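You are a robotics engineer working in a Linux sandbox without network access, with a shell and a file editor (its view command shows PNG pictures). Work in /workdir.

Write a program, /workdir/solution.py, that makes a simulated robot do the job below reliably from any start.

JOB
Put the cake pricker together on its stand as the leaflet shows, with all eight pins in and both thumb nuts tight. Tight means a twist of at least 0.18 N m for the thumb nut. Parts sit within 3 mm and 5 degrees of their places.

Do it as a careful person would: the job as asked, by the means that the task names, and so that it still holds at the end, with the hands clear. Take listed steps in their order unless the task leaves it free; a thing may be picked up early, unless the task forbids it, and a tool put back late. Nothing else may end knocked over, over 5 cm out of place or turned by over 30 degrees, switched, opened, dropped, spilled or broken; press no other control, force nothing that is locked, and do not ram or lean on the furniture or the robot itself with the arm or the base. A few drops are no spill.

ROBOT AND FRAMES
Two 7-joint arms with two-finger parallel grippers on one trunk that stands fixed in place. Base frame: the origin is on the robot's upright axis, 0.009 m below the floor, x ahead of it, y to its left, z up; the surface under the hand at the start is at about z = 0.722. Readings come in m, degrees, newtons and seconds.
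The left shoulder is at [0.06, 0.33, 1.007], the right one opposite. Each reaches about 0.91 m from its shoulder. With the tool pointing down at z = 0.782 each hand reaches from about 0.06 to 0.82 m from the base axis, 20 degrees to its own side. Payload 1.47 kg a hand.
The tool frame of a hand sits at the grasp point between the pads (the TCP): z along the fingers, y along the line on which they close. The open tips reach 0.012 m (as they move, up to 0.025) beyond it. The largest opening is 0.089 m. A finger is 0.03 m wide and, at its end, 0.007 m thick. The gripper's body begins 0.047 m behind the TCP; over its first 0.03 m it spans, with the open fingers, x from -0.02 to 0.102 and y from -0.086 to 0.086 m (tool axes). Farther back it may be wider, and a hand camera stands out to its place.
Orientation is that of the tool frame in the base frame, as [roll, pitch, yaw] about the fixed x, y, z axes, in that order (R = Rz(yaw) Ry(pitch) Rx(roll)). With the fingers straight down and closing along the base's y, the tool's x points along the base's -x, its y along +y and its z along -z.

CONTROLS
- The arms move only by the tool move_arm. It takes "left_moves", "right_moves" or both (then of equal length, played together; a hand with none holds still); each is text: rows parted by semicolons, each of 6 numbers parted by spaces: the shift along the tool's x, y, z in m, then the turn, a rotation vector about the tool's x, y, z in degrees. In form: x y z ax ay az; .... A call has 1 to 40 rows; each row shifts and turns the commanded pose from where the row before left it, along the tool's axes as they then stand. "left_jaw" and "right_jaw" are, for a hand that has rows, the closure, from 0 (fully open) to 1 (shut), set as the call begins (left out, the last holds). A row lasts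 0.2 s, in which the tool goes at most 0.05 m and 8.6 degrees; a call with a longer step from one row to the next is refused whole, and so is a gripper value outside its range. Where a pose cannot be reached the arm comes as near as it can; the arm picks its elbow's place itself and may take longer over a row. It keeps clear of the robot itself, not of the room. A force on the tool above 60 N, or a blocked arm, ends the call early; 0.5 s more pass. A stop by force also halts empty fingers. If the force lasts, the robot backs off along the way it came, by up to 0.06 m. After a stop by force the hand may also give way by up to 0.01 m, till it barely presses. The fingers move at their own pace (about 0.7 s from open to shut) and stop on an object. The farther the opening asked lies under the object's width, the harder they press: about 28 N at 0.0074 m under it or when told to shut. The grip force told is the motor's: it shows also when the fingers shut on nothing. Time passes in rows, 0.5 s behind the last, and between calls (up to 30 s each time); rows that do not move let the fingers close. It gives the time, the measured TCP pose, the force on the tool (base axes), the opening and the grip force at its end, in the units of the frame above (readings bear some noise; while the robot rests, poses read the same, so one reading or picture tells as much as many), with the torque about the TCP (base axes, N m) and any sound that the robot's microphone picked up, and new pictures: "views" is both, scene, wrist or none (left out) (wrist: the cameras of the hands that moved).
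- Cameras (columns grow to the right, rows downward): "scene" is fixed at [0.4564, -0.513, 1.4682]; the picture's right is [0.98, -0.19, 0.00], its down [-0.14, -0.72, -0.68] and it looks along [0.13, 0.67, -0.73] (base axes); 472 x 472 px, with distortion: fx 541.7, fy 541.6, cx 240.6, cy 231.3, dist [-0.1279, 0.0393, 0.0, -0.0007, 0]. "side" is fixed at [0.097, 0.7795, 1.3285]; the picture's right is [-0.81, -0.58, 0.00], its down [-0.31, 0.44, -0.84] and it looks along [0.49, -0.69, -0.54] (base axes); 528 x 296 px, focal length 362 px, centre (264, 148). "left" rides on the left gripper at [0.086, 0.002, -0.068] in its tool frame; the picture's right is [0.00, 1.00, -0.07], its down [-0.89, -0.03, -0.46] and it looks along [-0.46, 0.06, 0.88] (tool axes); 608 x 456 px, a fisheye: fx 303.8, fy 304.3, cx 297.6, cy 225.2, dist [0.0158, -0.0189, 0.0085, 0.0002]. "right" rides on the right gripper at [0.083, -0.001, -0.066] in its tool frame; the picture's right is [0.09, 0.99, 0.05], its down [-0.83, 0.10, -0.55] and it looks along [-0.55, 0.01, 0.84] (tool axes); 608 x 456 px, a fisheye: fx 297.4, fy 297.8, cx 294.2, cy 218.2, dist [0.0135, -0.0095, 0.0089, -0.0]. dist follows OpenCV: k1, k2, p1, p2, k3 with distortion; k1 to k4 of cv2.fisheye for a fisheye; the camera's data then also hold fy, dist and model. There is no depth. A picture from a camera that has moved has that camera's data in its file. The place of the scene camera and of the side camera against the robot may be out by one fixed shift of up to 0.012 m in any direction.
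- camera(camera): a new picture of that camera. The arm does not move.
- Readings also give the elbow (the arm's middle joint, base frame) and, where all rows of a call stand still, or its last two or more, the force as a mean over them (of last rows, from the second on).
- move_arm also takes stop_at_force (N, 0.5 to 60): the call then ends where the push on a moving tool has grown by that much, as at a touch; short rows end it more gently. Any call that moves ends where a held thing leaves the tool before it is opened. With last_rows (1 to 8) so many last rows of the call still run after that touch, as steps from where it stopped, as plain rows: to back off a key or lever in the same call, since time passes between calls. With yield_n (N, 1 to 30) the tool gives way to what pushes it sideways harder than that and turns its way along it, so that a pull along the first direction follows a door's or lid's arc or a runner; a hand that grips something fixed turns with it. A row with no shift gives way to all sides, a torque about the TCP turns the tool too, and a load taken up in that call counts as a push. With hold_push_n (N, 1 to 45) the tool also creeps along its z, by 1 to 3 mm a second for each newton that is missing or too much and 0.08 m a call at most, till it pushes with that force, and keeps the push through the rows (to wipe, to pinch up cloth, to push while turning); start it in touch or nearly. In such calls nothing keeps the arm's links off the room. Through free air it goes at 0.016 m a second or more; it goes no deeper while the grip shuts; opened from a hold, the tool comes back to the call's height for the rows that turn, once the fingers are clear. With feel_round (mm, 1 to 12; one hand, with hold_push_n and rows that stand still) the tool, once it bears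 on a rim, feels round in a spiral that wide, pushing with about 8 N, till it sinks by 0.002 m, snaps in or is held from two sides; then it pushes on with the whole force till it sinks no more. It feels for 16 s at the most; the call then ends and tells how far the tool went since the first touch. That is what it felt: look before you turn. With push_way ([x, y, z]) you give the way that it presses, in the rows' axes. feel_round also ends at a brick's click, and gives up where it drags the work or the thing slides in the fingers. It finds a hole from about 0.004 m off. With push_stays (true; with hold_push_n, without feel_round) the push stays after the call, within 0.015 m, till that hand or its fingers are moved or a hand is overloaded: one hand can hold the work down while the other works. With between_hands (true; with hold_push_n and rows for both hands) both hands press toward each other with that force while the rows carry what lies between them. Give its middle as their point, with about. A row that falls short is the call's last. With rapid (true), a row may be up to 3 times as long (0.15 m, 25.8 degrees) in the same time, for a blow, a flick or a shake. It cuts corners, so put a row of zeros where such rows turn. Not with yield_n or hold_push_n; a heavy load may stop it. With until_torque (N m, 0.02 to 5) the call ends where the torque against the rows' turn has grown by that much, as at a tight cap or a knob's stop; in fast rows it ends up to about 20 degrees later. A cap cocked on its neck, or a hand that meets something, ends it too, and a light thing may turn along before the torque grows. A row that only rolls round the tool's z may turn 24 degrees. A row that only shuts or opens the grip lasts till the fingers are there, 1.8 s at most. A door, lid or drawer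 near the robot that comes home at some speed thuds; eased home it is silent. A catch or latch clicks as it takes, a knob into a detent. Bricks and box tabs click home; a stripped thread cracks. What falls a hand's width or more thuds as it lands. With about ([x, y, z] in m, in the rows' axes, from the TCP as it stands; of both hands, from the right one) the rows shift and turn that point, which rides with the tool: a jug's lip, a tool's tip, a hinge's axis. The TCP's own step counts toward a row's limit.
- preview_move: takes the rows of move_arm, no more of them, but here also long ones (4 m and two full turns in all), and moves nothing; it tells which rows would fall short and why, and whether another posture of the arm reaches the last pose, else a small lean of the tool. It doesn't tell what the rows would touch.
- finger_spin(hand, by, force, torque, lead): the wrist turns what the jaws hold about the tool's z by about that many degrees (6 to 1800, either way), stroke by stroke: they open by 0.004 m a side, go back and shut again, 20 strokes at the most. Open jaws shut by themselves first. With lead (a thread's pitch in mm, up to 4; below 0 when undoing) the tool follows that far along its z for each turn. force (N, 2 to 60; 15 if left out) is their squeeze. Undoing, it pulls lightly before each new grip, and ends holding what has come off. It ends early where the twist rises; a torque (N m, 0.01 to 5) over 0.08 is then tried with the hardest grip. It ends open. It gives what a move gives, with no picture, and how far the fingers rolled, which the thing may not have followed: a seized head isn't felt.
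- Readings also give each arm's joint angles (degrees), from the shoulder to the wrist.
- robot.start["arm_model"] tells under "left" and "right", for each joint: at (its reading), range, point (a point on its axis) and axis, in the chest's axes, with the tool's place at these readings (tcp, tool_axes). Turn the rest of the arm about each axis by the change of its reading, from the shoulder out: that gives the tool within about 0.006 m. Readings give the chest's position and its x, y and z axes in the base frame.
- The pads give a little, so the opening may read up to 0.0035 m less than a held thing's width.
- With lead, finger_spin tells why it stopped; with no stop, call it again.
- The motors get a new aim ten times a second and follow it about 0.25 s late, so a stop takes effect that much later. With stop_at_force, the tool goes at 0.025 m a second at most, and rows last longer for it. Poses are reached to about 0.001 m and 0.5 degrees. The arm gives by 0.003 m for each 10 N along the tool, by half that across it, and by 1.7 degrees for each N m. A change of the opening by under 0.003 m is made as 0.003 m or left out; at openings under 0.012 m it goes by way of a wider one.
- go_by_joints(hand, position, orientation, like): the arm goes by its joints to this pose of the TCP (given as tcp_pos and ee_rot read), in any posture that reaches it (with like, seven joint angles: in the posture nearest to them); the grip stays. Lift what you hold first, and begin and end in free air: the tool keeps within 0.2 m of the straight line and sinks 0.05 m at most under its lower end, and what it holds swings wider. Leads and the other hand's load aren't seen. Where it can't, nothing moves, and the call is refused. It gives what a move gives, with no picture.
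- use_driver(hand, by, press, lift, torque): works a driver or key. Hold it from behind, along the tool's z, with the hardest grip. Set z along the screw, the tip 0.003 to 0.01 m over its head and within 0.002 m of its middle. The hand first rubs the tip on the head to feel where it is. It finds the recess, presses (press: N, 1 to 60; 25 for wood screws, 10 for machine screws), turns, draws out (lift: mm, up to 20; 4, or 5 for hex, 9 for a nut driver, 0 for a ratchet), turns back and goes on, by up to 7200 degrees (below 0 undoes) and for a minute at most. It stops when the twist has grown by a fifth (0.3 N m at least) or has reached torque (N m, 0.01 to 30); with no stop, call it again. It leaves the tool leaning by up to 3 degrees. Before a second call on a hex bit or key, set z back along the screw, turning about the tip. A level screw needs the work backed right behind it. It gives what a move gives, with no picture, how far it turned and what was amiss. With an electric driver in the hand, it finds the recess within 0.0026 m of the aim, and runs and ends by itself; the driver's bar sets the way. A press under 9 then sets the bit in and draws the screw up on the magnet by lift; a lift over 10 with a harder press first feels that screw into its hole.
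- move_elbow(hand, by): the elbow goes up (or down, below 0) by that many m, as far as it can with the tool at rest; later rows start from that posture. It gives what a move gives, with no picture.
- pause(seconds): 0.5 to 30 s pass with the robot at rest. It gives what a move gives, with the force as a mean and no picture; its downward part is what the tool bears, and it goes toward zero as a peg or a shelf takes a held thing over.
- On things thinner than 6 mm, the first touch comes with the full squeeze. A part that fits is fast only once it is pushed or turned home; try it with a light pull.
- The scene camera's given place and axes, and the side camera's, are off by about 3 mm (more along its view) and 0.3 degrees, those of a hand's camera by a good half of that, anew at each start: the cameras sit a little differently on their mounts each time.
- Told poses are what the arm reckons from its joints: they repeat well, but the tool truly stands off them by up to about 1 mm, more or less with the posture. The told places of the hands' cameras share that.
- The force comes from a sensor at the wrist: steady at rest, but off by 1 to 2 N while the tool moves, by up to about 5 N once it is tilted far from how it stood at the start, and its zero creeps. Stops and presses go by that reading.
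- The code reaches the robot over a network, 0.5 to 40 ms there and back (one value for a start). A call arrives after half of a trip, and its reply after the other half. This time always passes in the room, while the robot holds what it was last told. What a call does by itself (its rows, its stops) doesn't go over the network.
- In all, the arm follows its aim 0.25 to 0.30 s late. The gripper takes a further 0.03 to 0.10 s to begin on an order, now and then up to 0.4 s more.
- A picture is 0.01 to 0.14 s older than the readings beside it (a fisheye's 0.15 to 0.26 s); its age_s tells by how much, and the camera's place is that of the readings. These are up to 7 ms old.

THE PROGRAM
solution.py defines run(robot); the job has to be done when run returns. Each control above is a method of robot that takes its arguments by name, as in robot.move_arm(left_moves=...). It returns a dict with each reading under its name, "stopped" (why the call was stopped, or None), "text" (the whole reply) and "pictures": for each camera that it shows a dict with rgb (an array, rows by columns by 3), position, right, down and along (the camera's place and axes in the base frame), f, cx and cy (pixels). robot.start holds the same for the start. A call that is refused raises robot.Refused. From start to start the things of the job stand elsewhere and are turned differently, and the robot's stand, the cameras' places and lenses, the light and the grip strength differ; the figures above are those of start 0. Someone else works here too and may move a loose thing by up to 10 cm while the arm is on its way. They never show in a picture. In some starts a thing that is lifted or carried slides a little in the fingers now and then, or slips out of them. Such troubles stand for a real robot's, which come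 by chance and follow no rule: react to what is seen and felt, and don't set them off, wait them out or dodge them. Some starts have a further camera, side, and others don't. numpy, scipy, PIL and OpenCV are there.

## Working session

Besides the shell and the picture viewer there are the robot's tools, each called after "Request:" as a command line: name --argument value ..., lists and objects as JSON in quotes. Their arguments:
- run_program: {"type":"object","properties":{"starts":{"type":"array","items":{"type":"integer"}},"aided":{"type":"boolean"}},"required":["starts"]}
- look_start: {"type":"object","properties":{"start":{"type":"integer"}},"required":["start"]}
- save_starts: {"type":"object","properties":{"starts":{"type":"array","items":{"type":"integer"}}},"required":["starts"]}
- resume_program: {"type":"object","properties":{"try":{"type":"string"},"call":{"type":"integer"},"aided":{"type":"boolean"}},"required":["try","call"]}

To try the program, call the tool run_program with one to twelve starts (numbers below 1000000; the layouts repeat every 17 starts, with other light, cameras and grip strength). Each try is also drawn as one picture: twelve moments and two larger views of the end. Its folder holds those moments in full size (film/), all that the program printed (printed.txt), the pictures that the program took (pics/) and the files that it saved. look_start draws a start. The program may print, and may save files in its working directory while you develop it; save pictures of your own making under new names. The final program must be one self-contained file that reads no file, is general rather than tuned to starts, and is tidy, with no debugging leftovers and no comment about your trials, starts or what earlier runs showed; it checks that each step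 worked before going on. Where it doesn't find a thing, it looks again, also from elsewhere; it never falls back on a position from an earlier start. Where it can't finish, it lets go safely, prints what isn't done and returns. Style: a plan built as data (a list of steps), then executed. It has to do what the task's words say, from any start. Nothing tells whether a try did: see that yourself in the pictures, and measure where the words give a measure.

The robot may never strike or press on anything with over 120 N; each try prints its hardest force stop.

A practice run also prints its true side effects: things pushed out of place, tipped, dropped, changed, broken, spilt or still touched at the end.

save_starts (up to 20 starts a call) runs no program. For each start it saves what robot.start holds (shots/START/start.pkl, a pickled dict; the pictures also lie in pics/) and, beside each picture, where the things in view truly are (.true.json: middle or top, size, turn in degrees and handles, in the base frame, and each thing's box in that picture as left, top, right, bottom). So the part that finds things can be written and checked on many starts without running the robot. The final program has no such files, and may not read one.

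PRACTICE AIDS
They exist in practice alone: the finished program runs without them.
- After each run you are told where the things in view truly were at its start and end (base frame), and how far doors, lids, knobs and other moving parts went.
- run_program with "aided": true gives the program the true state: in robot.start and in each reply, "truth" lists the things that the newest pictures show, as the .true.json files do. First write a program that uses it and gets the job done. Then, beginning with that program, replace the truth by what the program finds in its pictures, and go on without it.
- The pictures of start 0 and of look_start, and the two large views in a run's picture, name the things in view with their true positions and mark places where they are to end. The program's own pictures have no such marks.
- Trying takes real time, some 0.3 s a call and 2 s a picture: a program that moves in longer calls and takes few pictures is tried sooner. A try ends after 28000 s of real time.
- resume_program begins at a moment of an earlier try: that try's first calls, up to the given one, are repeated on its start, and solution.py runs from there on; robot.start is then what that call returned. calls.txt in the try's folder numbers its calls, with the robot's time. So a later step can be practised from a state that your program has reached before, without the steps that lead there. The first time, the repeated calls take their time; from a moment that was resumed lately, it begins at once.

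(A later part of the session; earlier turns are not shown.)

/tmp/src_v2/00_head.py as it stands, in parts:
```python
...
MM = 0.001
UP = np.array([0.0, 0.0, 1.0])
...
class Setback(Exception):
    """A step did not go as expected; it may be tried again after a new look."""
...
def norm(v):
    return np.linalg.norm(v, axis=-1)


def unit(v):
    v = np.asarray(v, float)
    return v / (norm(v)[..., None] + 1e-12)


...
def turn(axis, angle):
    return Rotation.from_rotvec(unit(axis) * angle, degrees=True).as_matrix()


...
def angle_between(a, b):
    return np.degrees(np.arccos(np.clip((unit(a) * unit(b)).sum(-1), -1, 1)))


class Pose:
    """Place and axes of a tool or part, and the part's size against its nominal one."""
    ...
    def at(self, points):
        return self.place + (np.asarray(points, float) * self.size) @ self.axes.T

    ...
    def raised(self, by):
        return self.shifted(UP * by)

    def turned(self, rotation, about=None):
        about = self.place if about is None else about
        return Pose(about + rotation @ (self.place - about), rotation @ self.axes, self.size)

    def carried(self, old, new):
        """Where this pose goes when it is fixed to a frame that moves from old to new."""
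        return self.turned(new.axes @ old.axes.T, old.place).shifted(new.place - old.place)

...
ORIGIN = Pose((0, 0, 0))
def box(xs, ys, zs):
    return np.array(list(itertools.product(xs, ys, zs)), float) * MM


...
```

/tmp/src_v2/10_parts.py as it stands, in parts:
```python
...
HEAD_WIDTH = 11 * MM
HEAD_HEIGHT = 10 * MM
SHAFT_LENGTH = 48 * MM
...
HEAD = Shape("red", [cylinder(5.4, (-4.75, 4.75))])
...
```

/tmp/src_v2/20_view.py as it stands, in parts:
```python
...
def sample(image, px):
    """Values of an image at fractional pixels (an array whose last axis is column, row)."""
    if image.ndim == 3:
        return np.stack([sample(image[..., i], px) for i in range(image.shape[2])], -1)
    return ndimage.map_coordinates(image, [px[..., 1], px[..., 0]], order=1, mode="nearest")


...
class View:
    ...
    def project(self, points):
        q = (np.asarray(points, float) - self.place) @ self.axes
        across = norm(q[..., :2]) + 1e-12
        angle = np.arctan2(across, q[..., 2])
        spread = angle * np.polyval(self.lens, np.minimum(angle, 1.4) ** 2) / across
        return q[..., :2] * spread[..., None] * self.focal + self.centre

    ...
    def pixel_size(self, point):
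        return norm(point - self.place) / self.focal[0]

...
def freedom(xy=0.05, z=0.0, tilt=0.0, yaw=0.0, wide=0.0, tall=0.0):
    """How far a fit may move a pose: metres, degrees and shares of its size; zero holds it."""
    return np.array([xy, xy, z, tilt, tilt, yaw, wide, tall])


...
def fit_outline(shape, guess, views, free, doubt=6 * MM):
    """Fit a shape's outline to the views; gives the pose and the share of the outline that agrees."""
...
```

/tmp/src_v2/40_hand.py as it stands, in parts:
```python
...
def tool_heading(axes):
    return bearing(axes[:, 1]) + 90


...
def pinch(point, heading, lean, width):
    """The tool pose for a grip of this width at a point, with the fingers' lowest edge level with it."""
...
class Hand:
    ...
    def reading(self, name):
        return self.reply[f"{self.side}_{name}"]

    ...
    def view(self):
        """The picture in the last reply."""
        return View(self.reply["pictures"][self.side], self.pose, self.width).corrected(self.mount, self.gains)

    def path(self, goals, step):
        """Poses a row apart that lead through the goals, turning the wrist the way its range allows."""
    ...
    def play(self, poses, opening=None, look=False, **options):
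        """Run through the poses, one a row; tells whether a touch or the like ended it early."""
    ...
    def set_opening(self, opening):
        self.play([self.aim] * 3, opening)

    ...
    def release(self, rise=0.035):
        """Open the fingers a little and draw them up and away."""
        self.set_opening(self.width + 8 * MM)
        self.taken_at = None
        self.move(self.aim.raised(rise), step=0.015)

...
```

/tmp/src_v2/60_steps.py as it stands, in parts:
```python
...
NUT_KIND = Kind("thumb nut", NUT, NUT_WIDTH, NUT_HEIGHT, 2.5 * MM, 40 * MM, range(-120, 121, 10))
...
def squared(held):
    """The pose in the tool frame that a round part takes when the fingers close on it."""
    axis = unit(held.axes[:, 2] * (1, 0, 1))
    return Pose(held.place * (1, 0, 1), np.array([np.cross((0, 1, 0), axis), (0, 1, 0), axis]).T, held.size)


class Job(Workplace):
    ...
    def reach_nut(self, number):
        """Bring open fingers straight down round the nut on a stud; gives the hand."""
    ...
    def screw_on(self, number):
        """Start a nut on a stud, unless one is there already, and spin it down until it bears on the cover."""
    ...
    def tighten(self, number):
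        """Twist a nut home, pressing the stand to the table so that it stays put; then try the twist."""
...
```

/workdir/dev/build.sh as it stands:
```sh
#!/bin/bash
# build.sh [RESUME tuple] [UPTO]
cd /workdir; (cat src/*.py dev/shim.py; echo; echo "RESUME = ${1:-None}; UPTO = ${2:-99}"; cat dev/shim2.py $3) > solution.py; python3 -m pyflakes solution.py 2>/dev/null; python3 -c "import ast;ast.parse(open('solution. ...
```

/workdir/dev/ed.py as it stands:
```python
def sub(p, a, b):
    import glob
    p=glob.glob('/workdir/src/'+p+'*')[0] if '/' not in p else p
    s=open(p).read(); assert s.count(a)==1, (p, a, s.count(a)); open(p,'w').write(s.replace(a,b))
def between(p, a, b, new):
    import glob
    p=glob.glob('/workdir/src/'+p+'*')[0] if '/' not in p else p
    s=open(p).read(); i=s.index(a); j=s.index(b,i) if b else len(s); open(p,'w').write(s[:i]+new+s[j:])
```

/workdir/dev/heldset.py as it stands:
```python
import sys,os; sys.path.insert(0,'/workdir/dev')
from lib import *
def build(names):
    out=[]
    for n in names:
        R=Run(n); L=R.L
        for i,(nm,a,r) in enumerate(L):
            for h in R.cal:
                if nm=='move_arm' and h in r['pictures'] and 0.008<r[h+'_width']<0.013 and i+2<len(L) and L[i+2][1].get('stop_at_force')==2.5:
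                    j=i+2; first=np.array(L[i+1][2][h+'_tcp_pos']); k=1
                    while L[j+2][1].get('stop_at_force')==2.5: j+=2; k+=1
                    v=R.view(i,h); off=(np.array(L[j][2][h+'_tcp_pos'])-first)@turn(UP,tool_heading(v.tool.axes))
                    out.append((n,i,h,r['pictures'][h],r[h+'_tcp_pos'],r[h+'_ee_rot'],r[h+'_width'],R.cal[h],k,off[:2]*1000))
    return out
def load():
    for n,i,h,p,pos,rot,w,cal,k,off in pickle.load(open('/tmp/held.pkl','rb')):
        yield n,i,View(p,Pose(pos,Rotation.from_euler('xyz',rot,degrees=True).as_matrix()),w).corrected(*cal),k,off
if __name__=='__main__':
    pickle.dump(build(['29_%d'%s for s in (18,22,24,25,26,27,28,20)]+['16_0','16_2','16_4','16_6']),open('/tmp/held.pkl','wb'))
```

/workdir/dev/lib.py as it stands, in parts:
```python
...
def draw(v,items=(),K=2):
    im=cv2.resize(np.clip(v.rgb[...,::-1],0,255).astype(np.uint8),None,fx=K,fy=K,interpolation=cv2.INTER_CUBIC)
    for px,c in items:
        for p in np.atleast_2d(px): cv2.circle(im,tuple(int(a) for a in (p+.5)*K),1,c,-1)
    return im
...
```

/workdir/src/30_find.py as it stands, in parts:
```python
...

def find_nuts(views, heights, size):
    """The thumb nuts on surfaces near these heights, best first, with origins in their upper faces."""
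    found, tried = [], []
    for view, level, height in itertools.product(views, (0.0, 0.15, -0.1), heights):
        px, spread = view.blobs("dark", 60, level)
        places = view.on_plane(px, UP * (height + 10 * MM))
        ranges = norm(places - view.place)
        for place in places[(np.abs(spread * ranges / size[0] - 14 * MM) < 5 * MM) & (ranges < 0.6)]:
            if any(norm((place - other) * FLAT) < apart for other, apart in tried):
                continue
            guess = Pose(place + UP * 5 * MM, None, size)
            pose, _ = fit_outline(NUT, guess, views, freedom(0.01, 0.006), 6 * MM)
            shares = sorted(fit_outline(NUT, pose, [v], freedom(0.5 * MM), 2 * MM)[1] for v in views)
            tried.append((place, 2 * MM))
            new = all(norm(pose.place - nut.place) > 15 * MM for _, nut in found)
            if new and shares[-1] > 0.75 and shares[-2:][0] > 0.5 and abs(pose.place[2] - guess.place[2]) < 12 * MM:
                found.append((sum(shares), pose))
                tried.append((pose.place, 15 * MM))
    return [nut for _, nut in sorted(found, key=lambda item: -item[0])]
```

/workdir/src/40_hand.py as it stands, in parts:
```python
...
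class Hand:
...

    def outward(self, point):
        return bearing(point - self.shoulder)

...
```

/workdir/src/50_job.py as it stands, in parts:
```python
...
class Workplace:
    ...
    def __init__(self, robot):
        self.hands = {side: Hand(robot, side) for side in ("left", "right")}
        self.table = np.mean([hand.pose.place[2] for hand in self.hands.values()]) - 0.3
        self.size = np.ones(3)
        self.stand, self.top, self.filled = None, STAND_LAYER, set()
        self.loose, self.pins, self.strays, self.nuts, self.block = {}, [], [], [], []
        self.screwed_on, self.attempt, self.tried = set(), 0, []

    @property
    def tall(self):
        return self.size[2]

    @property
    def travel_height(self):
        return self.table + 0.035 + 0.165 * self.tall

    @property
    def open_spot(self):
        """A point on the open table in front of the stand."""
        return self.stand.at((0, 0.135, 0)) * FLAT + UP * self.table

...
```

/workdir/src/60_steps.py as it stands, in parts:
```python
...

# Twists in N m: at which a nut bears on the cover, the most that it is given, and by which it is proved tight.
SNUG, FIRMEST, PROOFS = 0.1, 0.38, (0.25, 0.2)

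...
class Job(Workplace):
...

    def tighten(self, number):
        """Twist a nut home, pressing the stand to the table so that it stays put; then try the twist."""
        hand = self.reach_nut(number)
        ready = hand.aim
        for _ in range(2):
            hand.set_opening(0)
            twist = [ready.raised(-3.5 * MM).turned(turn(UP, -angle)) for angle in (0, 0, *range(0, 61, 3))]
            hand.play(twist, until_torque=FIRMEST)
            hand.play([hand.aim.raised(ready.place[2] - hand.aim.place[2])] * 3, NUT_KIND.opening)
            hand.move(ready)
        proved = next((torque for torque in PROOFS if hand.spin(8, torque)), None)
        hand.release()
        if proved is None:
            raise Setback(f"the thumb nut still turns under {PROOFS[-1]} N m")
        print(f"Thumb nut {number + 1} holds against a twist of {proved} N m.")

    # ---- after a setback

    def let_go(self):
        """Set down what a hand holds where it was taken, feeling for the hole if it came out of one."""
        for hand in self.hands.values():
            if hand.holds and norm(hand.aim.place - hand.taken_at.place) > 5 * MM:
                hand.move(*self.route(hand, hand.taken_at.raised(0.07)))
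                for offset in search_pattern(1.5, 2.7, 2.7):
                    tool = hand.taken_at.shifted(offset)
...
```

Request:
resume_program --try "029_start24" --call 201 --aided true

```text
start 24: the program ran to its end; ended at 757 s after 9 calls; force stops 0; side effects: the hand isn't clear of sp cover; picture: runs/035_start24/film.png
truly, at the start (base frame, m): pricker stand middle [0.613, 0.169, 0.743], turned -87.0 degrees; pin plate middle [0.535, 0.411, 0.743], turned -96.0 degrees; pricker pin middle [0.657, -0.013, 0.746], turned -29.0 degrees; pricker pin middle [0.66, -0.052, 0.746], turned 122.0 degrees; pricker pin middle [0.664, -0.09, 0.746], turned -19.0 degrees; pricker pin middle [0.667, -0.147, 0.746], turned 144.0 degrees; pricker pin middle [0.608, -0.017, 0.746], turned -160.0 degrees; pricker pin middle [0.596, -0.077, 0.746], turned 3.0 degrees; pricker pin middle [0.615, -0.095, 0.746], turned 121.0 degrees; pricker pin middle [0.619, -0.133, 0.746], turned -85.0 degrees; pricker cover middle [0.642, 0.433, 0.749], turned 78.0 degrees; thumb nut middle [0.596, -0.208, 0.715], turned -69.0 degrees; thumb nut middle [0.735, 0.077, 0.715], turned 133.0 degrees; pin board middle [0.633, -0.074, 0.736], turned -85.0 degrees; plate board middle [0.59, 0.403, 0.717], turned -85.0 degrees
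truly, at the end (base frame, m): pricker stand middle [0.613, 0.171, 0.743], turned -88.0 degrees; pin plate middle [0.613, 0.171, 0.782], turned 92.0 degrees; pricker pin middle [0.594, 0.214, 0.754], turned 130.0 degrees; pricker pin middle [0.597, 0.156, 0.754], turned -13.0 degrees; pricker pin middle [0.596, 0.185, 0.754], turned -74.0 degrees; pricker cover middle [0.613, 0.17, 0.806], turned 92.0 degrees; thumb nut middle [0.616, 0.105, 0.797], turned -146.0 degrees; thumb nut middle [0.61, 0.237, 0.797], turned -38.0 degrees; pin board middle [0.632, -0.074, 0.736], turned -85.0 degrees; pricker leaflet middle [0.863, 0.213, 0.828], turned -85.0 degrees; plate board middle [0.59, 0.404, 0.717], turned -85.0 degrees
1 ({'ver': 92.0, 'nut': 44.0}, -48.0)
({'ver': 92.0, 'nut': -146.0}, 122.0)
The cake pricker is put together.
```

```bash
cd /workdir; (cat dev/x_tight.py; echo "PUSH = 15; ANGLES = ((), (40,))") > /tmp/x.py; dev/build.sh "('029_start24',13)" 16 /tmp/x.py
```

```text
(no output)
```

Request:
resume_program --try "029_start24" --call 201 --aided true

```text
start 24: the program ran to its end; ended at 800 s after 29 calls; force stops 0; side effects: sp nut0 was turned back after it was tightened; picture: runs/036_start24/film.png
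truly, at the start (base frame, m): pricker stand middle [0.613, 0.169, 0.743], turned -87.0 degrees; pin plate middle [0.535, 0.411, 0.743], turned -96.0 degrees; pricker pin middle [0.657, -0.013, 0.746], turned -29.0 degrees; pricker pin middle [0.66, -0.052, 0.746], turned 122.0 degrees; pricker pin middle [0.664, -0.09, 0.746], turned -19.0 degrees; pricker pin middle [0.667, -0.147, 0.746], turned 144.0 degrees; pricker pin middle [0.608, -0.017, 0.746], turned -160.0 degrees; pricker pin middle [0.596, -0.077, 0.746], turned 3.0 degrees; pricker pin middle [0.615, -0.095, 0.746], turned 121.0 degrees; pricker pin middle [0.619, -0.133, 0.746], turned -85.0 degrees; pricker cover middle [0.642, 0.433, 0.749], turned 78.0 degrees; thumb nut middle [0.596, -0.208, 0.715], turned -69.0 degrees; thumb nut middle [0.735, 0.077, 0.715], turned 133.0 degrees; pin board middle [0.633, -0.074, 0.736], turned -85.0 degrees; plate board middle [0.59, 0.403, 0.717], turned -85.0 degrees
truly, at the end (base frame, m): pricker stand middle [0.612, 0.174, 0.743], turned -85.0 degrees; pin plate middle [0.611, 0.174, 0.782], turned 95.0 degrees; pricker pin middle [0.591, 0.216, 0.754], turned 133.0 degrees; pricker pin middle [0.597, 0.158, 0.754], turned -11.0 degrees; pricker pin middle [0.594, 0.187, 0.754], turned -71.0 degrees; pricker cover middle [0.611, 0.173, 0.806], turned 95.0 degrees; thumb nut middle [0.617, 0.108, 0.797], turned 170.0 degrees; thumb nut middle [0.606, 0.24, 0.797], turned 135.0 degrees; plate board middle [0.59, 0.404, 0.717], turned -85.0 degrees
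0 ({'ver': 92.0, 'nut': -38.0}, -130.0)
({'ver': 92.0, 'nut': 132.0}, 40.0)
1 ({'ver': 92.0, 'nut': 43.0}, -49.0)
[0.18, 0.2, 0.23, 0.25] -0.9 [-3.4  1.3 14.7]
({'ver': 85.0, 'nut': 7.0}, -78.0)
({'ver': 95.0, 'nut': 170.0}, 75.0)
The cake pricker is put together.
```

```bash
cd /workdir; (cat dev/x_tight.py; echo "PUSH = 15; ANGLES = (None, (20,))") > /tmp/x.py; dev/build.sh "('029_start24',13)" 16 /tmp/x.py
```

```text
(no output)
```

Request:
resume_program --try "029_start24" --call 201 --aided true

```text
start 24: the program ran to its end; ended at 770 s after 18 calls; force stops 0; side effects: sp nut0 was turned back after it was tightened; picture: runs/037_start24/film.png
truly, at the start (base frame, m): pricker stand middle [0.613, 0.169, 0.743], turned -87.0 degrees; pin plate middle [0.535, 0.411, 0.743], turned -96.0 degrees; pricker pin middle [0.657, -0.013, 0.746], turned -29.0 degrees; pricker pin middle [0.66, -0.052, 0.746], turned 122.0 degrees; pricker pin middle [0.664, -0.09, 0.746], turned -19.0 degrees; pricker pin middle [0.667, -0.147, 0.746], turned 144.0 degrees; pricker pin middle [0.608, -0.017, 0.746], turned -160.0 degrees; pricker pin middle [0.596, -0.077, 0.746], turned 3.0 degrees; pricker pin middle [0.615, -0.095, 0.746], turned 121.0 degrees; pricker pin middle [0.619, -0.133, 0.746], turned -85.0 degrees; pricker cover middle [0.642, 0.433, 0.749], turned 78.0 degrees; thumb nut middle [0.596, -0.208, 0.715], turned -69.0 degrees; thumb nut middle [0.735, 0.077, 0.715], turned 133.0 degrees; pin board middle [0.633, -0.074, 0.736], turned -85.0 degrees; plate board middle [0.59, 0.403, 0.717], turned -85.0 degrees
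truly, at the end (base frame, m): pricker stand middle [0.615, 0.171, 0.743], turned -88.0 degrees; pin plate middle [0.615, 0.172, 0.782], turned 92.0 degrees; pricker pin middle [0.596, 0.215, 0.754], turned 130.0 degrees; pricker pin middle [0.599, 0.157, 0.754], turned -13.0 degrees; pricker pin middle [0.598, 0.186, 0.754], turned -74.0 degrees; pricker cover middle [0.615, 0.171, 0.806], turned 92.0 degrees; thumb nut middle [0.617, 0.105, 0.797], turned -165.0 degrees; thumb nut middle [0.612, 0.238, 0.797], turned -38.0 degrees; plate board middle [0.59, 0.404, 0.717], turned -85.0 degrees
1 ({'ver': 92.0, 'nut': 44.0}, -48.0)
[0.16, 0.28] 0.1 [-6.   1.8 15.9]
({'ver': 92.0, 'nut': 25.0}, -67.0)
({'ver': 92.0, 'nut': -165.0}, 103.0)
The cake pricker is put together.
```

```bash
cd /workdir; (cat dev/x_tight.py; echo "PUSH = 15; ANGLES = ((20,), None)") > /tmp/x.py; dev/build.sh "('029_start24',13)" 16 /tmp/x.py
```

```text
(no output)
```

Request:
resume_program --try "029_start24" --call 201 --aided true

```text
start 24: the program ran to its end; ended at 770 s after 18 calls; force stops 0; side effects: sp nut1 was turned back after it was tightened; picture: runs/038_start24/film.png
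truly, at the start (base frame, m): pricker stand middle [0.613, 0.169, 0.743], turned -87.0 degrees; pin plate middle [0.535, 0.411, 0.743], turned -96.0 degrees; pricker pin middle [0.657, -0.013, 0.746], turned -29.0 degrees; pricker pin middle [0.66, -0.052, 0.746], turned 122.0 degrees; pricker pin middle [0.664, -0.09, 0.746], turned -19.0 degrees; pricker pin middle [0.667, -0.147, 0.746], turned 144.0 degrees; pricker pin middle [0.608, -0.017, 0.746], turned -160.0 degrees; pricker pin middle [0.596, -0.077, 0.746], turned 3.0 degrees; pricker pin middle [0.615, -0.095, 0.746], turned 121.0 degrees; pricker pin middle [0.619, -0.133, 0.746], turned -85.0 degrees; pricker cover middle [0.642, 0.433, 0.749], turned 78.0 degrees; thumb nut middle [0.596, -0.208, 0.715], turned -69.0 degrees; thumb nut middle [0.735, 0.077, 0.715], turned 133.0 degrees; pin board middle [0.633, -0.074, 0.736], turned -85.0 degrees; plate board middle [0.59, 0.403, 0.717], turned -85.0 degrees
truly, at the end (base frame, m): pricker stand middle [0.613, 0.171, 0.743], turned -88.0 degrees; pin plate middle [0.613, 0.171, 0.782], turned 92.0 degrees; pricker pin middle [0.595, 0.215, 0.754], turned 130.0 degrees; pricker pin middle [0.597, 0.157, 0.754], turned -13.0 degrees; pricker pin middle [0.632, 0.128, 0.754], turned 17.0 degrees; pricker pin middle [0.63, 0.158, 0.754], turned 157.0 degrees; pricker pin middle [0.596, 0.186, 0.754], turned -74.0 degrees; pricker cover middle [0.613, 0.171, 0.806], turned 92.0 degrees; thumb nut middle [0.616, 0.105, 0.797], turned 43.0 degrees; thumb nut middle [0.611, 0.238, 0.797], turned 116.0 degrees; plate board middle [0.59, 0.404, 0.717], turned -85.0 degrees
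0 ({'ver': 92.0, 'nut': -38.0}, -130.0)
[0.07, 0.23] 0.1 [-4.3  0.  15. ]
({'ver': 91.0, 'nut': -53.0}, -144.0)
({'ver': 92.0, 'nut': 116.0}, 24.0)
The cake pricker is put together.
```

```bash
cd /workdir/dev; python3 - <<'EOF'
from ed import *
between('60','    def tighten(self, number):','    # ---- after a setback','''    def tighten(self, number):
        """Twist a nut home bit by bit until the wrist feels it tight, pressing the stand down meanwhile."""
        if self.attempt:
            self.screw_on(number)
        hand = self.reach_nut(number)
        idle, twists = hand.twist, [0.0] * 4
        press = partial(hand.play, hold_push_n=12, push_stays=True)
        hand.set_opening(0)
        press([hand.aim] * 4)
        for _ in range(7):
            press([hand.aim.turned(turn(UP, -angle)) for angle in (5, 10)])
            twists = twists[1:] + [hand.twist - idle]
            if np.mean(twists) >= FIRM:
                break
        hand.play([hand.aim.raised(6 * MM)] * 4, NUT_KIND.opening)
        hand.aim = hand.pose
        hand.release()
        if np.mean(twists) < TIGHT:
            raise Setback(f"the thumb nut still turns under {TIGHT} N m")
        print(f"Thumb nut {number + 1} took a mean twist of {np.mean(twists):.2f} N m over its last 40 degrees.")

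''')
sub('60','''# Twists in N m: at which a nut bears on the cover, the most that it is given, and by which it is proved tight.
SNUG, FIRMEST, PROOFS = 0.1, 0.38, (0.25, 0.2)''','''# Twists in N m: at which a nut bears on the cover, from which it is tight, and which is aimed at.
SNUG, TIGHT, FIRM = 0.1, 0.18, 0.22''')
sub('40','''    def outward(self, point):''','''    @property
    def twist(self):
        return self.reading("wrist_torque")[2]

    def outward(self, point):''')
EOF
cd ..; cat > /tmp/h1.py <<'EOF'
import sys; sys.path.insert(0,'/workdir/dev')
from heldset import *
D=list(load())
for n,i,v,k,off in D: print(n,i,'lean %.0f'%(180-v.tool.tilt),k,off.round(1),end=' | ')
sel=[d for d in D if (d[0],d[1]) in (('29_28',39),('29_28',118),('29_20',371),('29_20',499),('29_24',66))]+[D[0],D[10],D[30]]
ims=[]
for n,i,v,k,off in sel:
    im=np.clip(v.rgb[...,::-1],0,255).astype(np.uint8)[130:400,200:400].copy(); im=cv2.resize(im,None,fx=1.7,fy=1.7,interpolation=cv2.INTER_CUBIC)
    cv2.putText(im,f'{n}:{i} l{180-v.tool.tilt:.0f} k{k}',(3,14),0,0.5,(0,255,255),1); ims.append(im)
cv2.imwrite('/tmp/m.png',np.vstack([np.hstack(ims[:4]),np.hstack(ims[4:8])]))
EOF
python3 /tmp/h1.py
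```

```text
29_18 29 lean 0 1 [0.2 0.2] | 29_18 41 lean 0 1 [ 0.9 -0. ] | 29_18 53 lean 0 1 [-0.2  0.1] | 29_18 65 lean 8 1 [0.3 0.3] | 29_18 112 lean 32 1 [ 0.3 -0. ] | 29_18 125 lean 16 1 [-1.2  0.1] | 29_18 140 lean 8 1 [-0.1  0.1] | 29_18 152 lean 4 1 [-0.7  0.4] | 29_22 45 lean 0 1 [ 0.8 -0.1] | 29_22 57 lean 0 2 [-1.9  0.5] | 29_22 71 lean 0 1 [0.4 0.1] | 29_22 83 lean 0 1 [0.3 0.2] | 29_22 96 lean 0 1 [0.1 0.2] | 29_22 108 lean 0 1 [ 0.3 -0.5] | 29_22 120 lean 0 1 [ 0.6 -0.4] | 29_22 133 lean 0 1 [ 0.5 -0.4] | 29_24 29 lean 0 1 [ 0.3 -0.1] | 29_24 41 lean 0 1 [-0.   0.1] | 29_24 54 lean 0 1 [0.7 0.2] | 29_24 66 lean 0 4 [-1.6 -0.5] | 29_24 84 lean 4 1 [-0.2 -0.4] | 29_24 96 lean 4 1 [-0.6 -0.1] | 29_24 109 lean 8 1 [1.  0.2] | 29_24 124 lean 4 1 [0.1 0.2] | 29_25 29 lean 0 1 [0.6 0.6] | 29_25 41 lean 4 1 [-0.2 -0.1] | 29_25 54 lean 8 1 [-0.5  0.3] | 29_25 66 lean 8 1 [ 0.  -0.1] | 29_25 79 lean 12 1 [ 0.4 -0.6] | 29_25 95 lean 16 1 [-0.9 -0.4] | 29_25 107 lean 8 1 [ 0.7 -0.2] | 29_26 52 lean 20 2 [0.7 0.4] | 29_26 277 lean 32 1 [-0.2 -0.1] | 29_26 312 lean 32 1 [ 0.7 -0.8] | 29_26 327 lean 24 1 [ 0.4 -0.4] | 29_26 339 lean 16 1 [-1.3 -0.8] | 29_26 352 lean 12 1 [-0.1 -0.2] | 29_26 364 lean 4 1 [-0.4 -0.4] | 29_27 37 lean 0 5 [0.3 0.6] | 29_27 57 lean 0 1 [0.4 0.1] | 29_27 69 lean 0 1 [0.4 0.5] | 29_27 81 lean 0 1 [ 0.7 -0.2] | 29_27 93 lean 0 1 [ 0.8 -0.4] | 29_27 106 lean 4 3 [ 1.6 -0.2] | 29_27 122 lean 8 1 [0.4 0. ] | 29_27 136 lean 8 1 [ 0.6 -0.1] | 29_28 39 lean 8 9 [2.9 0.9] | 29_28 70 lean 16 1 [-0.5  0.1] | 29_28 82 lean 12 1 [-0.  -0.2] | 29_28 94 lean 8 1 [-0.  -0.2] | 29_28 106 lean 16 1 [-0.9  0.2] | 29_28 118 lean 12 17 [-4.   1.9] | 29_28 251 lean 12 1 [0.4 0.1] | 29_28 370 lean 8 1 [0.2 0.1] | 29_20 144 lean 8 1 [0.3 0.3] | 29_20 257 lean 8 1 [ 0.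  -0.2] | 29_20 371 lean 12 4 [-0.  -1.1] | 29_20 499 lean 16 9 [ 2.5 -0.2] | 29_20 640 lean 20 1 [0.3 0.3] | 29_20 764 lean 20 1 [ 0.6 -0.2] | 29_20 873 lean 24 1 [0.1 0.3] | 
```

View /tmp/m.png

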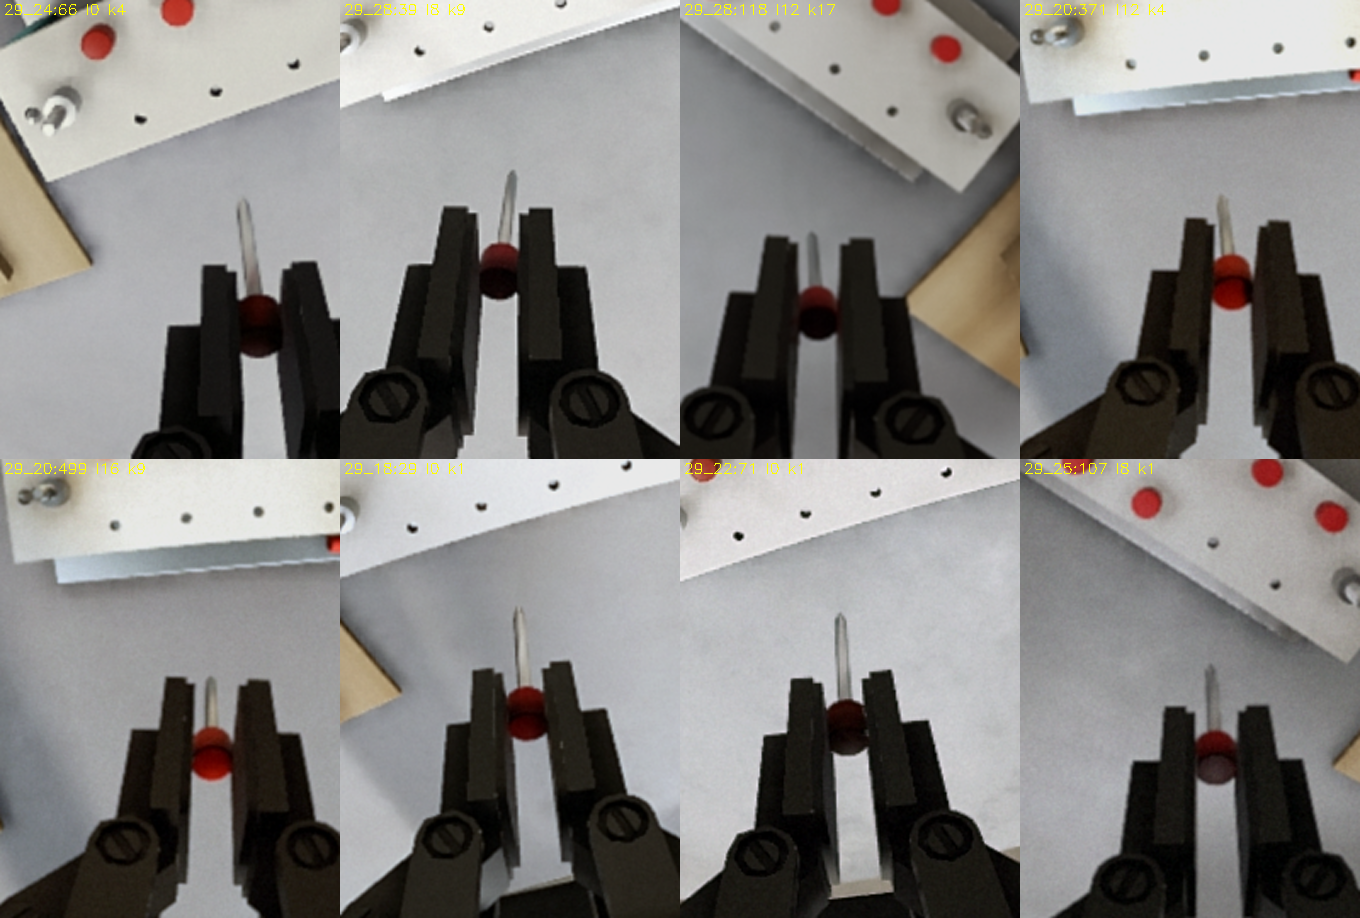

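```bash
cd /workdir/dev; python3 - <<'EOF'
from ed import *
sub('30','''def find_nuts(views, heights, size):''','''def find_point(view, pin):
    """A pin in the fingers, tilted about its head to where its thin shaft is seen to end; None if that is unclear."""
    level, bar = np.log(view.grey + 20), np.ones((1, 11), np.uint8)
    thin = cv2.morphologyEx(level, cv2.MORPH_CLOSE, bar) - cv2.morphologyEx(level, cv2.MORPH_OPEN, bar)
    thin = cv2.GaussianBlur(thin / (thin + 0.08), (7, 1), 1.3)
    ways = unit(box(range(-400, 401, 6), range(-300, 301, 6), (-1000,))) @ pin.axes.T
    head = view.project(pin.place)
    ends = view.project(pin.place + ways * (HEAD_HEIGHT / 2 + SHAFT_LENGTH - 1.0 * MM) * pin.size[2])
    before, beyond = (sample(thin, ends + unit(ends - head) * side * np.arange(0.5, 6)[:, None, None]).mean(0)
                      for side in (-1, 1))
    shaft = np.sort(sample(thin, np.linspace(ends, 0.35 * ends + 0.65 * head, 12)), axis=0)[:4].mean(0)
    score = (before - beyond + 0.5 * shaft) * (norm(ends - head) * view.pixel_size(pin.place) > 0.85 * HEAD_WIDTH)
    way = ways[score.argmax()]
    return pin.turned(turn(np.cross(way, pin.axes[:, 2]), angle_between(way, -pin.axes[:, 2]))), score.max()


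def find_nuts(views, heights, size):''')
EOF
cd ..; cat > /tmp/h2.py <<'EOF'
import sys,re; sys.path.insert(0,'/workdir/dev')
from heldset import *
ims=[];res=[]
for n,i,v,k,off in load():
    a,b=n.split('_'); m=re.search(r'stock \w+ \[([^\]]*)\]',open(f'runs/{int(a):03d}_start{b}/notes.txt').read()); size=np.array(m.group(1).split(),float)
    lean=round((180-v.tool.tilt)/4)*4
    p=Pose((0,0,0),None,size); held=squared(p.carried(pinch(-UP*(5*MM*size[2]-1.2*MM),0,lean,HEAD_WIDTH),ORIGIN))
    pin=held.carried(ORIGIN,v.tool); t0=time.time(); f,q=find_point(v,pin); dt=time.time()-t0
    hd,qq=fit_outline(HEAD,pin,[v],freedom(0.003),3*MM)
    T=turn(UP,tool_heading(v.tool.axes))
    d=(f.at((0,0,-0.053))-pin.at((0,0,-0.053)))@T/MM
    print(n,i,'l',lean,'k',k,off.round(1),'tip',d[:2].round(1),'q%.2f'%q,'head',((hd.place-pin.place)@T/MM)[:2].round(1),'%.2f'%qq, '%.2f'%dt)
    if k==1 and lean<30: res.append(d[:2])
    if k>1 or norm(d)>1.5:
        c=v.project(pin.place).astype(int)
        im=draw(v,[(v.project(f.at((0,0,-0.052))),(0,0,255)),(v.project(pin.at([(0,0,-0.052),(0,0,0)])),(0,255,0))],2)[max(0,2*c[1]-240):2*c[1]+60,2*c[0]-70:2*c[0]+70].copy()
        im=cv2.resize(im,(140,300)); cv2.putText(im,f'{n}:{i}',(3,14),0,0.5,(0,255,255),1); ims.append(im)
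print(np.median(res,0),np.percentile(np.abs(res-np.median(res,0)),[68,90],axis=0))
while len(ims)%9: ims.append(ims[0]*0)
cv2.imwrite('/tmp/m.png',np.vstack([np.hstack(ims[j:j+9]) for j in range(0,len(ims),9)]))
EOF
python3 /tmp/h2.py
```

```text
29_18 29 l 0 k 1 [0.2 0.2] tip [-0.7  0.9] q0.65 head [ 0.5 -0.4] 1.00 0.03
29_18 41 l 0 k 1 [ 0.9 -0. ] tip [-1.   0.9] q0.71 head [ 1. -0.] 1.00 0.02
29_18 53 l 0 k 1 [-0.2  0.1] tip [0.8 0.3] q0.74 head [1.6 0.3] 1.00 0.02
29_18 65 l 8 k 1 [0.3 0.3] tip [-14.2   6.9] q0.90 head [1.7 0.4] 0.92 0.02
29_18 112 l 32 k 1 [ 0.3 -0. ] tip [15.6 -8.6] q0.97 head [0. 0.] 0.00 0.02
29_18 125 l 16 k 1 [-1.2  0.1] tip [-0.4  0. ] q1.05 head [0.  0.5] 1.00 0.02
29_18 140 l 8 k 1 [-0.1  0.1] tip [1.8 1.3] q0.87 head [1.8 0.8] 0.69 0.02
29_18 152 l 4 k 1 [-0.7  0.4] tip [-0.7  0.9] q0.91 head [-0.1  0.9] 0.57 0.02
29_22 45 l 0 k 1 [ 0.8 -0.1] tip [-0.1 -0.3] q0.87 head [0. 0.] 0.00 0.02
29_22 57 l 0 k 2 [-1.9  0.5] tip [ 1.5 -0. ] q0.83 head [0. 0.] 0.00 0.02
29_22 71 l 0 k 1 [0.4 0.1] tip [0.5 0.6] q0.91 head [0. 0.] 0.00 0.02
29_22 83 l 0 k 1 [0.3 0.2] tip [0.5 0. ] q0.85 head [0. 0.] 0.00 0.02
29_22 96 l 0 k 1 [0.1 0.2] tip [ 0.9 -0.6] q0.86 head [0. 0.] 0.00 0.02
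29_22 108 l 0 k 1 [ 0.3 -0.5] tip [ 0.2 -0.3] q0.89 head [0. 0.] 0.00 0.02
29_22 120 l 0 k 1 [ 0.6 -0.4] tip [ 0.9 -0.3] q0.89 head [0. 0.] 0.00 0.02
29_22 133 l 0 k 1 [ 0.5 -0.4] tip [-0.8  0.3] q0.97 head [0. 0.] 0.00 0.02
29_24 29 l 0 k 1 [ 0.3 -0.1] tip [0.5 0.3] q0.77 head [ 0.6 -0. ] 1.00 0.02
29_24 41 l 0 k 1 [-0.   0.1] tip [-0.1  1.6] q0.81 head [0.8 0.2] 1.00 0.02
29_24 54 l 0 k 1 [0.7 0.2] tip [-0.7 -0.6] q0.74 head [-1.3  0. ] 1.00 0.02
29_24 66 l 0 k 4 [-1.6 -0.5] tip [-1.1  2.2] q0.72 head [-1.4 -0.2] 1.00 0.02
29_24 84 l 4 k 1 [-0.2 -0.4] tip [ 1.5 -0.6] q0.85 head [ 0.4 -0.2] 1.00 0.02
29_24 96 l 4 k 1 [-0.6 -0.1] tip [3.4 0. ] q0.89 head [ 1.9 -0.5] 0.85 0.02
29_24 109 l 8 k 1 [1.  0.2] tip [0.8 0.3] q0.99 head [0.5 0.1] 1.00 0.02
29_24 124 l 4 k 1 [0.1 0.2] tip [-0.4  3.8] q0.92 head [-0.3  0.4] 0.92 0.02
29_25 29 l 0 k 1 [0.6 0.6] tip [ 0.8 -0.9] q0.80 head [ 1.2 -0.1] 0.79 0.02
29_25 41 l 4 k 1 [-0.2 -0.1] tip [ 1.8 -0.9] q0.92 head [ 1.1 -0. ] 0.60 0.02
29_25 54 l 8 k 1 [-0.5  0.3] tip [ 2.1 -0.9] q0.94 head [ 2.1 -0.2] 0.71 0.02
29_25 66 l 8 k 1 [ 0.  -0.1] tip [ 0.8 -0. ] q0.88 head [0.4 0.4] 0.92 0.02
29_25 79 l 12 k 1 [ 0.4 -0.6] tip [ 1.2 -0.3] q0.93 head [ 0.6 -0.1] 1.00 0.02
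29_25 95 l 16 k 1 [-0.9 -0.4] tip [-1.   4.4] q0.97 head [ 0.2 -0.1] 1.00 0.02
29_25 107 l 8 k 1 [ 0.7 -0.2] tip [2.1 0.9] q0.85 head [0. 0.] 0.00 0.02
29_26 52 l 20 k 2 [0.7 0.4] tip [0.6 2.1] q1.00 head [0.  0.3] 1.00 0.02
29_26 277 l 32 k 1 [-0.2 -0.1] tip [11.2 -7. ] q0.97 head [0. 0.] 0.00 0.02
29_26 312 l 32 k 1 [ 0.7 -0.8] tip [11.5 -7. ] q0.94 head [0. 0.] 0.00 0.02
29_26 327 l 24 k 1 [ 0.4 -0.4] tip [ 0.6 -2.1] q1.04 head [0.8 0.5] 0.86 0.02
29_26 339 l 16 k 1 [-1.3 -0.8] tip [1.3 0.3] q0.99 head [0.4 0.1] 1.00 0.02
29_26 352 l 12 k 1 [-0.1 -0.2] tip [0.6 1.4] q0.82 head [ 0.7 -0. ] 0.71 0.02
29_26 364 l 4 k 1 [-0.4 -0.4] tip [20.4 -8.2] q0.81 head [0. 0.] 0.00 0.02
29_27 37 l 0 k 5 [0.3 0.6] tip [-0.4 -0.3] q0.50 head [0. 0.] 0.00 0.02
29_27 57 l 0 k 1 [0.4 0.1] tip [0.2 1.6] q0.54 head [0. 0.] 0.00 0.02
29_27 69 l 0 k 1 [0.4 0.5] tip [0.2 1.6] q0.60 head [0. 0.] 0.00 0.02
29_27 81 l 0 k 1 [ 0.7 -0.2] tip [ 2.1 -0.6] q0.48 head [0. 0.] 0.00 0.02
29_27 93 l 0 k 1 [ 0.8 -0.4] tip [0.8 1.6] q0.60 head [0. 0.] 0.00 0.02
29_27 106 l 4 k 3 [ 1.6 -0.2] tip [-18.2  13.9] q0.84 head [0. 0.] 0.00 0.02
29_27 122 l 8 k 1 [0.4 0. ] tip [-11.7 -14.5] q0.78 head [0. 0.] 0.00 0.02
29_27 136 l 8 k 1 [ 0.6 -0.1] tip [-14.1   6.2] q0.80 head [-0.1  0.4] 1.00 0.02
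29_28 39 l 8 k 9 [2.9 0.9] tip [-1.1 -2.3] q0.94 head [-0.1  0. ] 1.00 0.02
29_28 70 l 16 k 1 [-0.5  0.1] tip [-0.4 -3.9] q1.01 head [-0.1  0.1] 1.00 0.02
29_28 82 l 12 k 1 [-0.  -0.2] tip [-5.9  5.1] q1.01 head [0.7 0.9] 1.00 0.02
29_28 94 l 8 k 1 [-0.  -0.2] tip [-12.4   4.4] q0.94 head [0.6 0.3] 1.00 0.02
29_28 106 l 16 k 1 [-0.9  0.2] tip [ 0.9 -0.3] q0.98 head [ 0.6 -0.3] 1.00 0.02
29_28 118 l 12 k 17 [-4.   1.9] tip [-2.7  3.5] q0.99 head [0.4 1.3] 0.77 0.02
29_28 251 l 12 k 1 [0.4 0.1] tip [ 2.5 -2.3] q1.01 head [0. 0.] 0.00 0.02
29_28 370 l 8 k 1 [0.2 0.1] tip [ 0.5 -1. ] q0.92 head [0. 0.] 0.00 0.02
29_20 144 l 8 k 1 [0.3 0.3] tip [-12.9   4.3] q0.86 head [ 0.2 -0. ] 1.00 0.02
29_20 257 l 8 k 1 [ 0.  -0.2] tip [-12.5   5. ] q0.93 head [1.  0.4] 1.00 0.02
29_20 371 l 12 k 4 [-0.  -1.1] tip [-19.3  -9.6] q0.89 head [2.2 0.6] 1.00 0.02
29_20 499 l 16 k 9 [ 2.5 -0.2] tip [-1.8  3.4] q0.96 head [-0.2  0.7] 0.92 0.02
29_20 640 l 20 k 1 [0.3 0.3] tip [-0.5  3.8] q0.96 head [ 0.6 -0.4] 0.79 0.02
29_20 764 l 20 k 1 [ 0.6 -0.2] tip [2.  2.1] q0.94 head [1.9 0.4] 1.00 0.02
29_20 873 l 24 k 1 [0.1 0.3] tip [3.  0.7] q0.94 head [1.3 0.2] 1.00 0.02
[0.54 0.32] [[ 1.49  1.28]
 [12.93  4.73]]
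```

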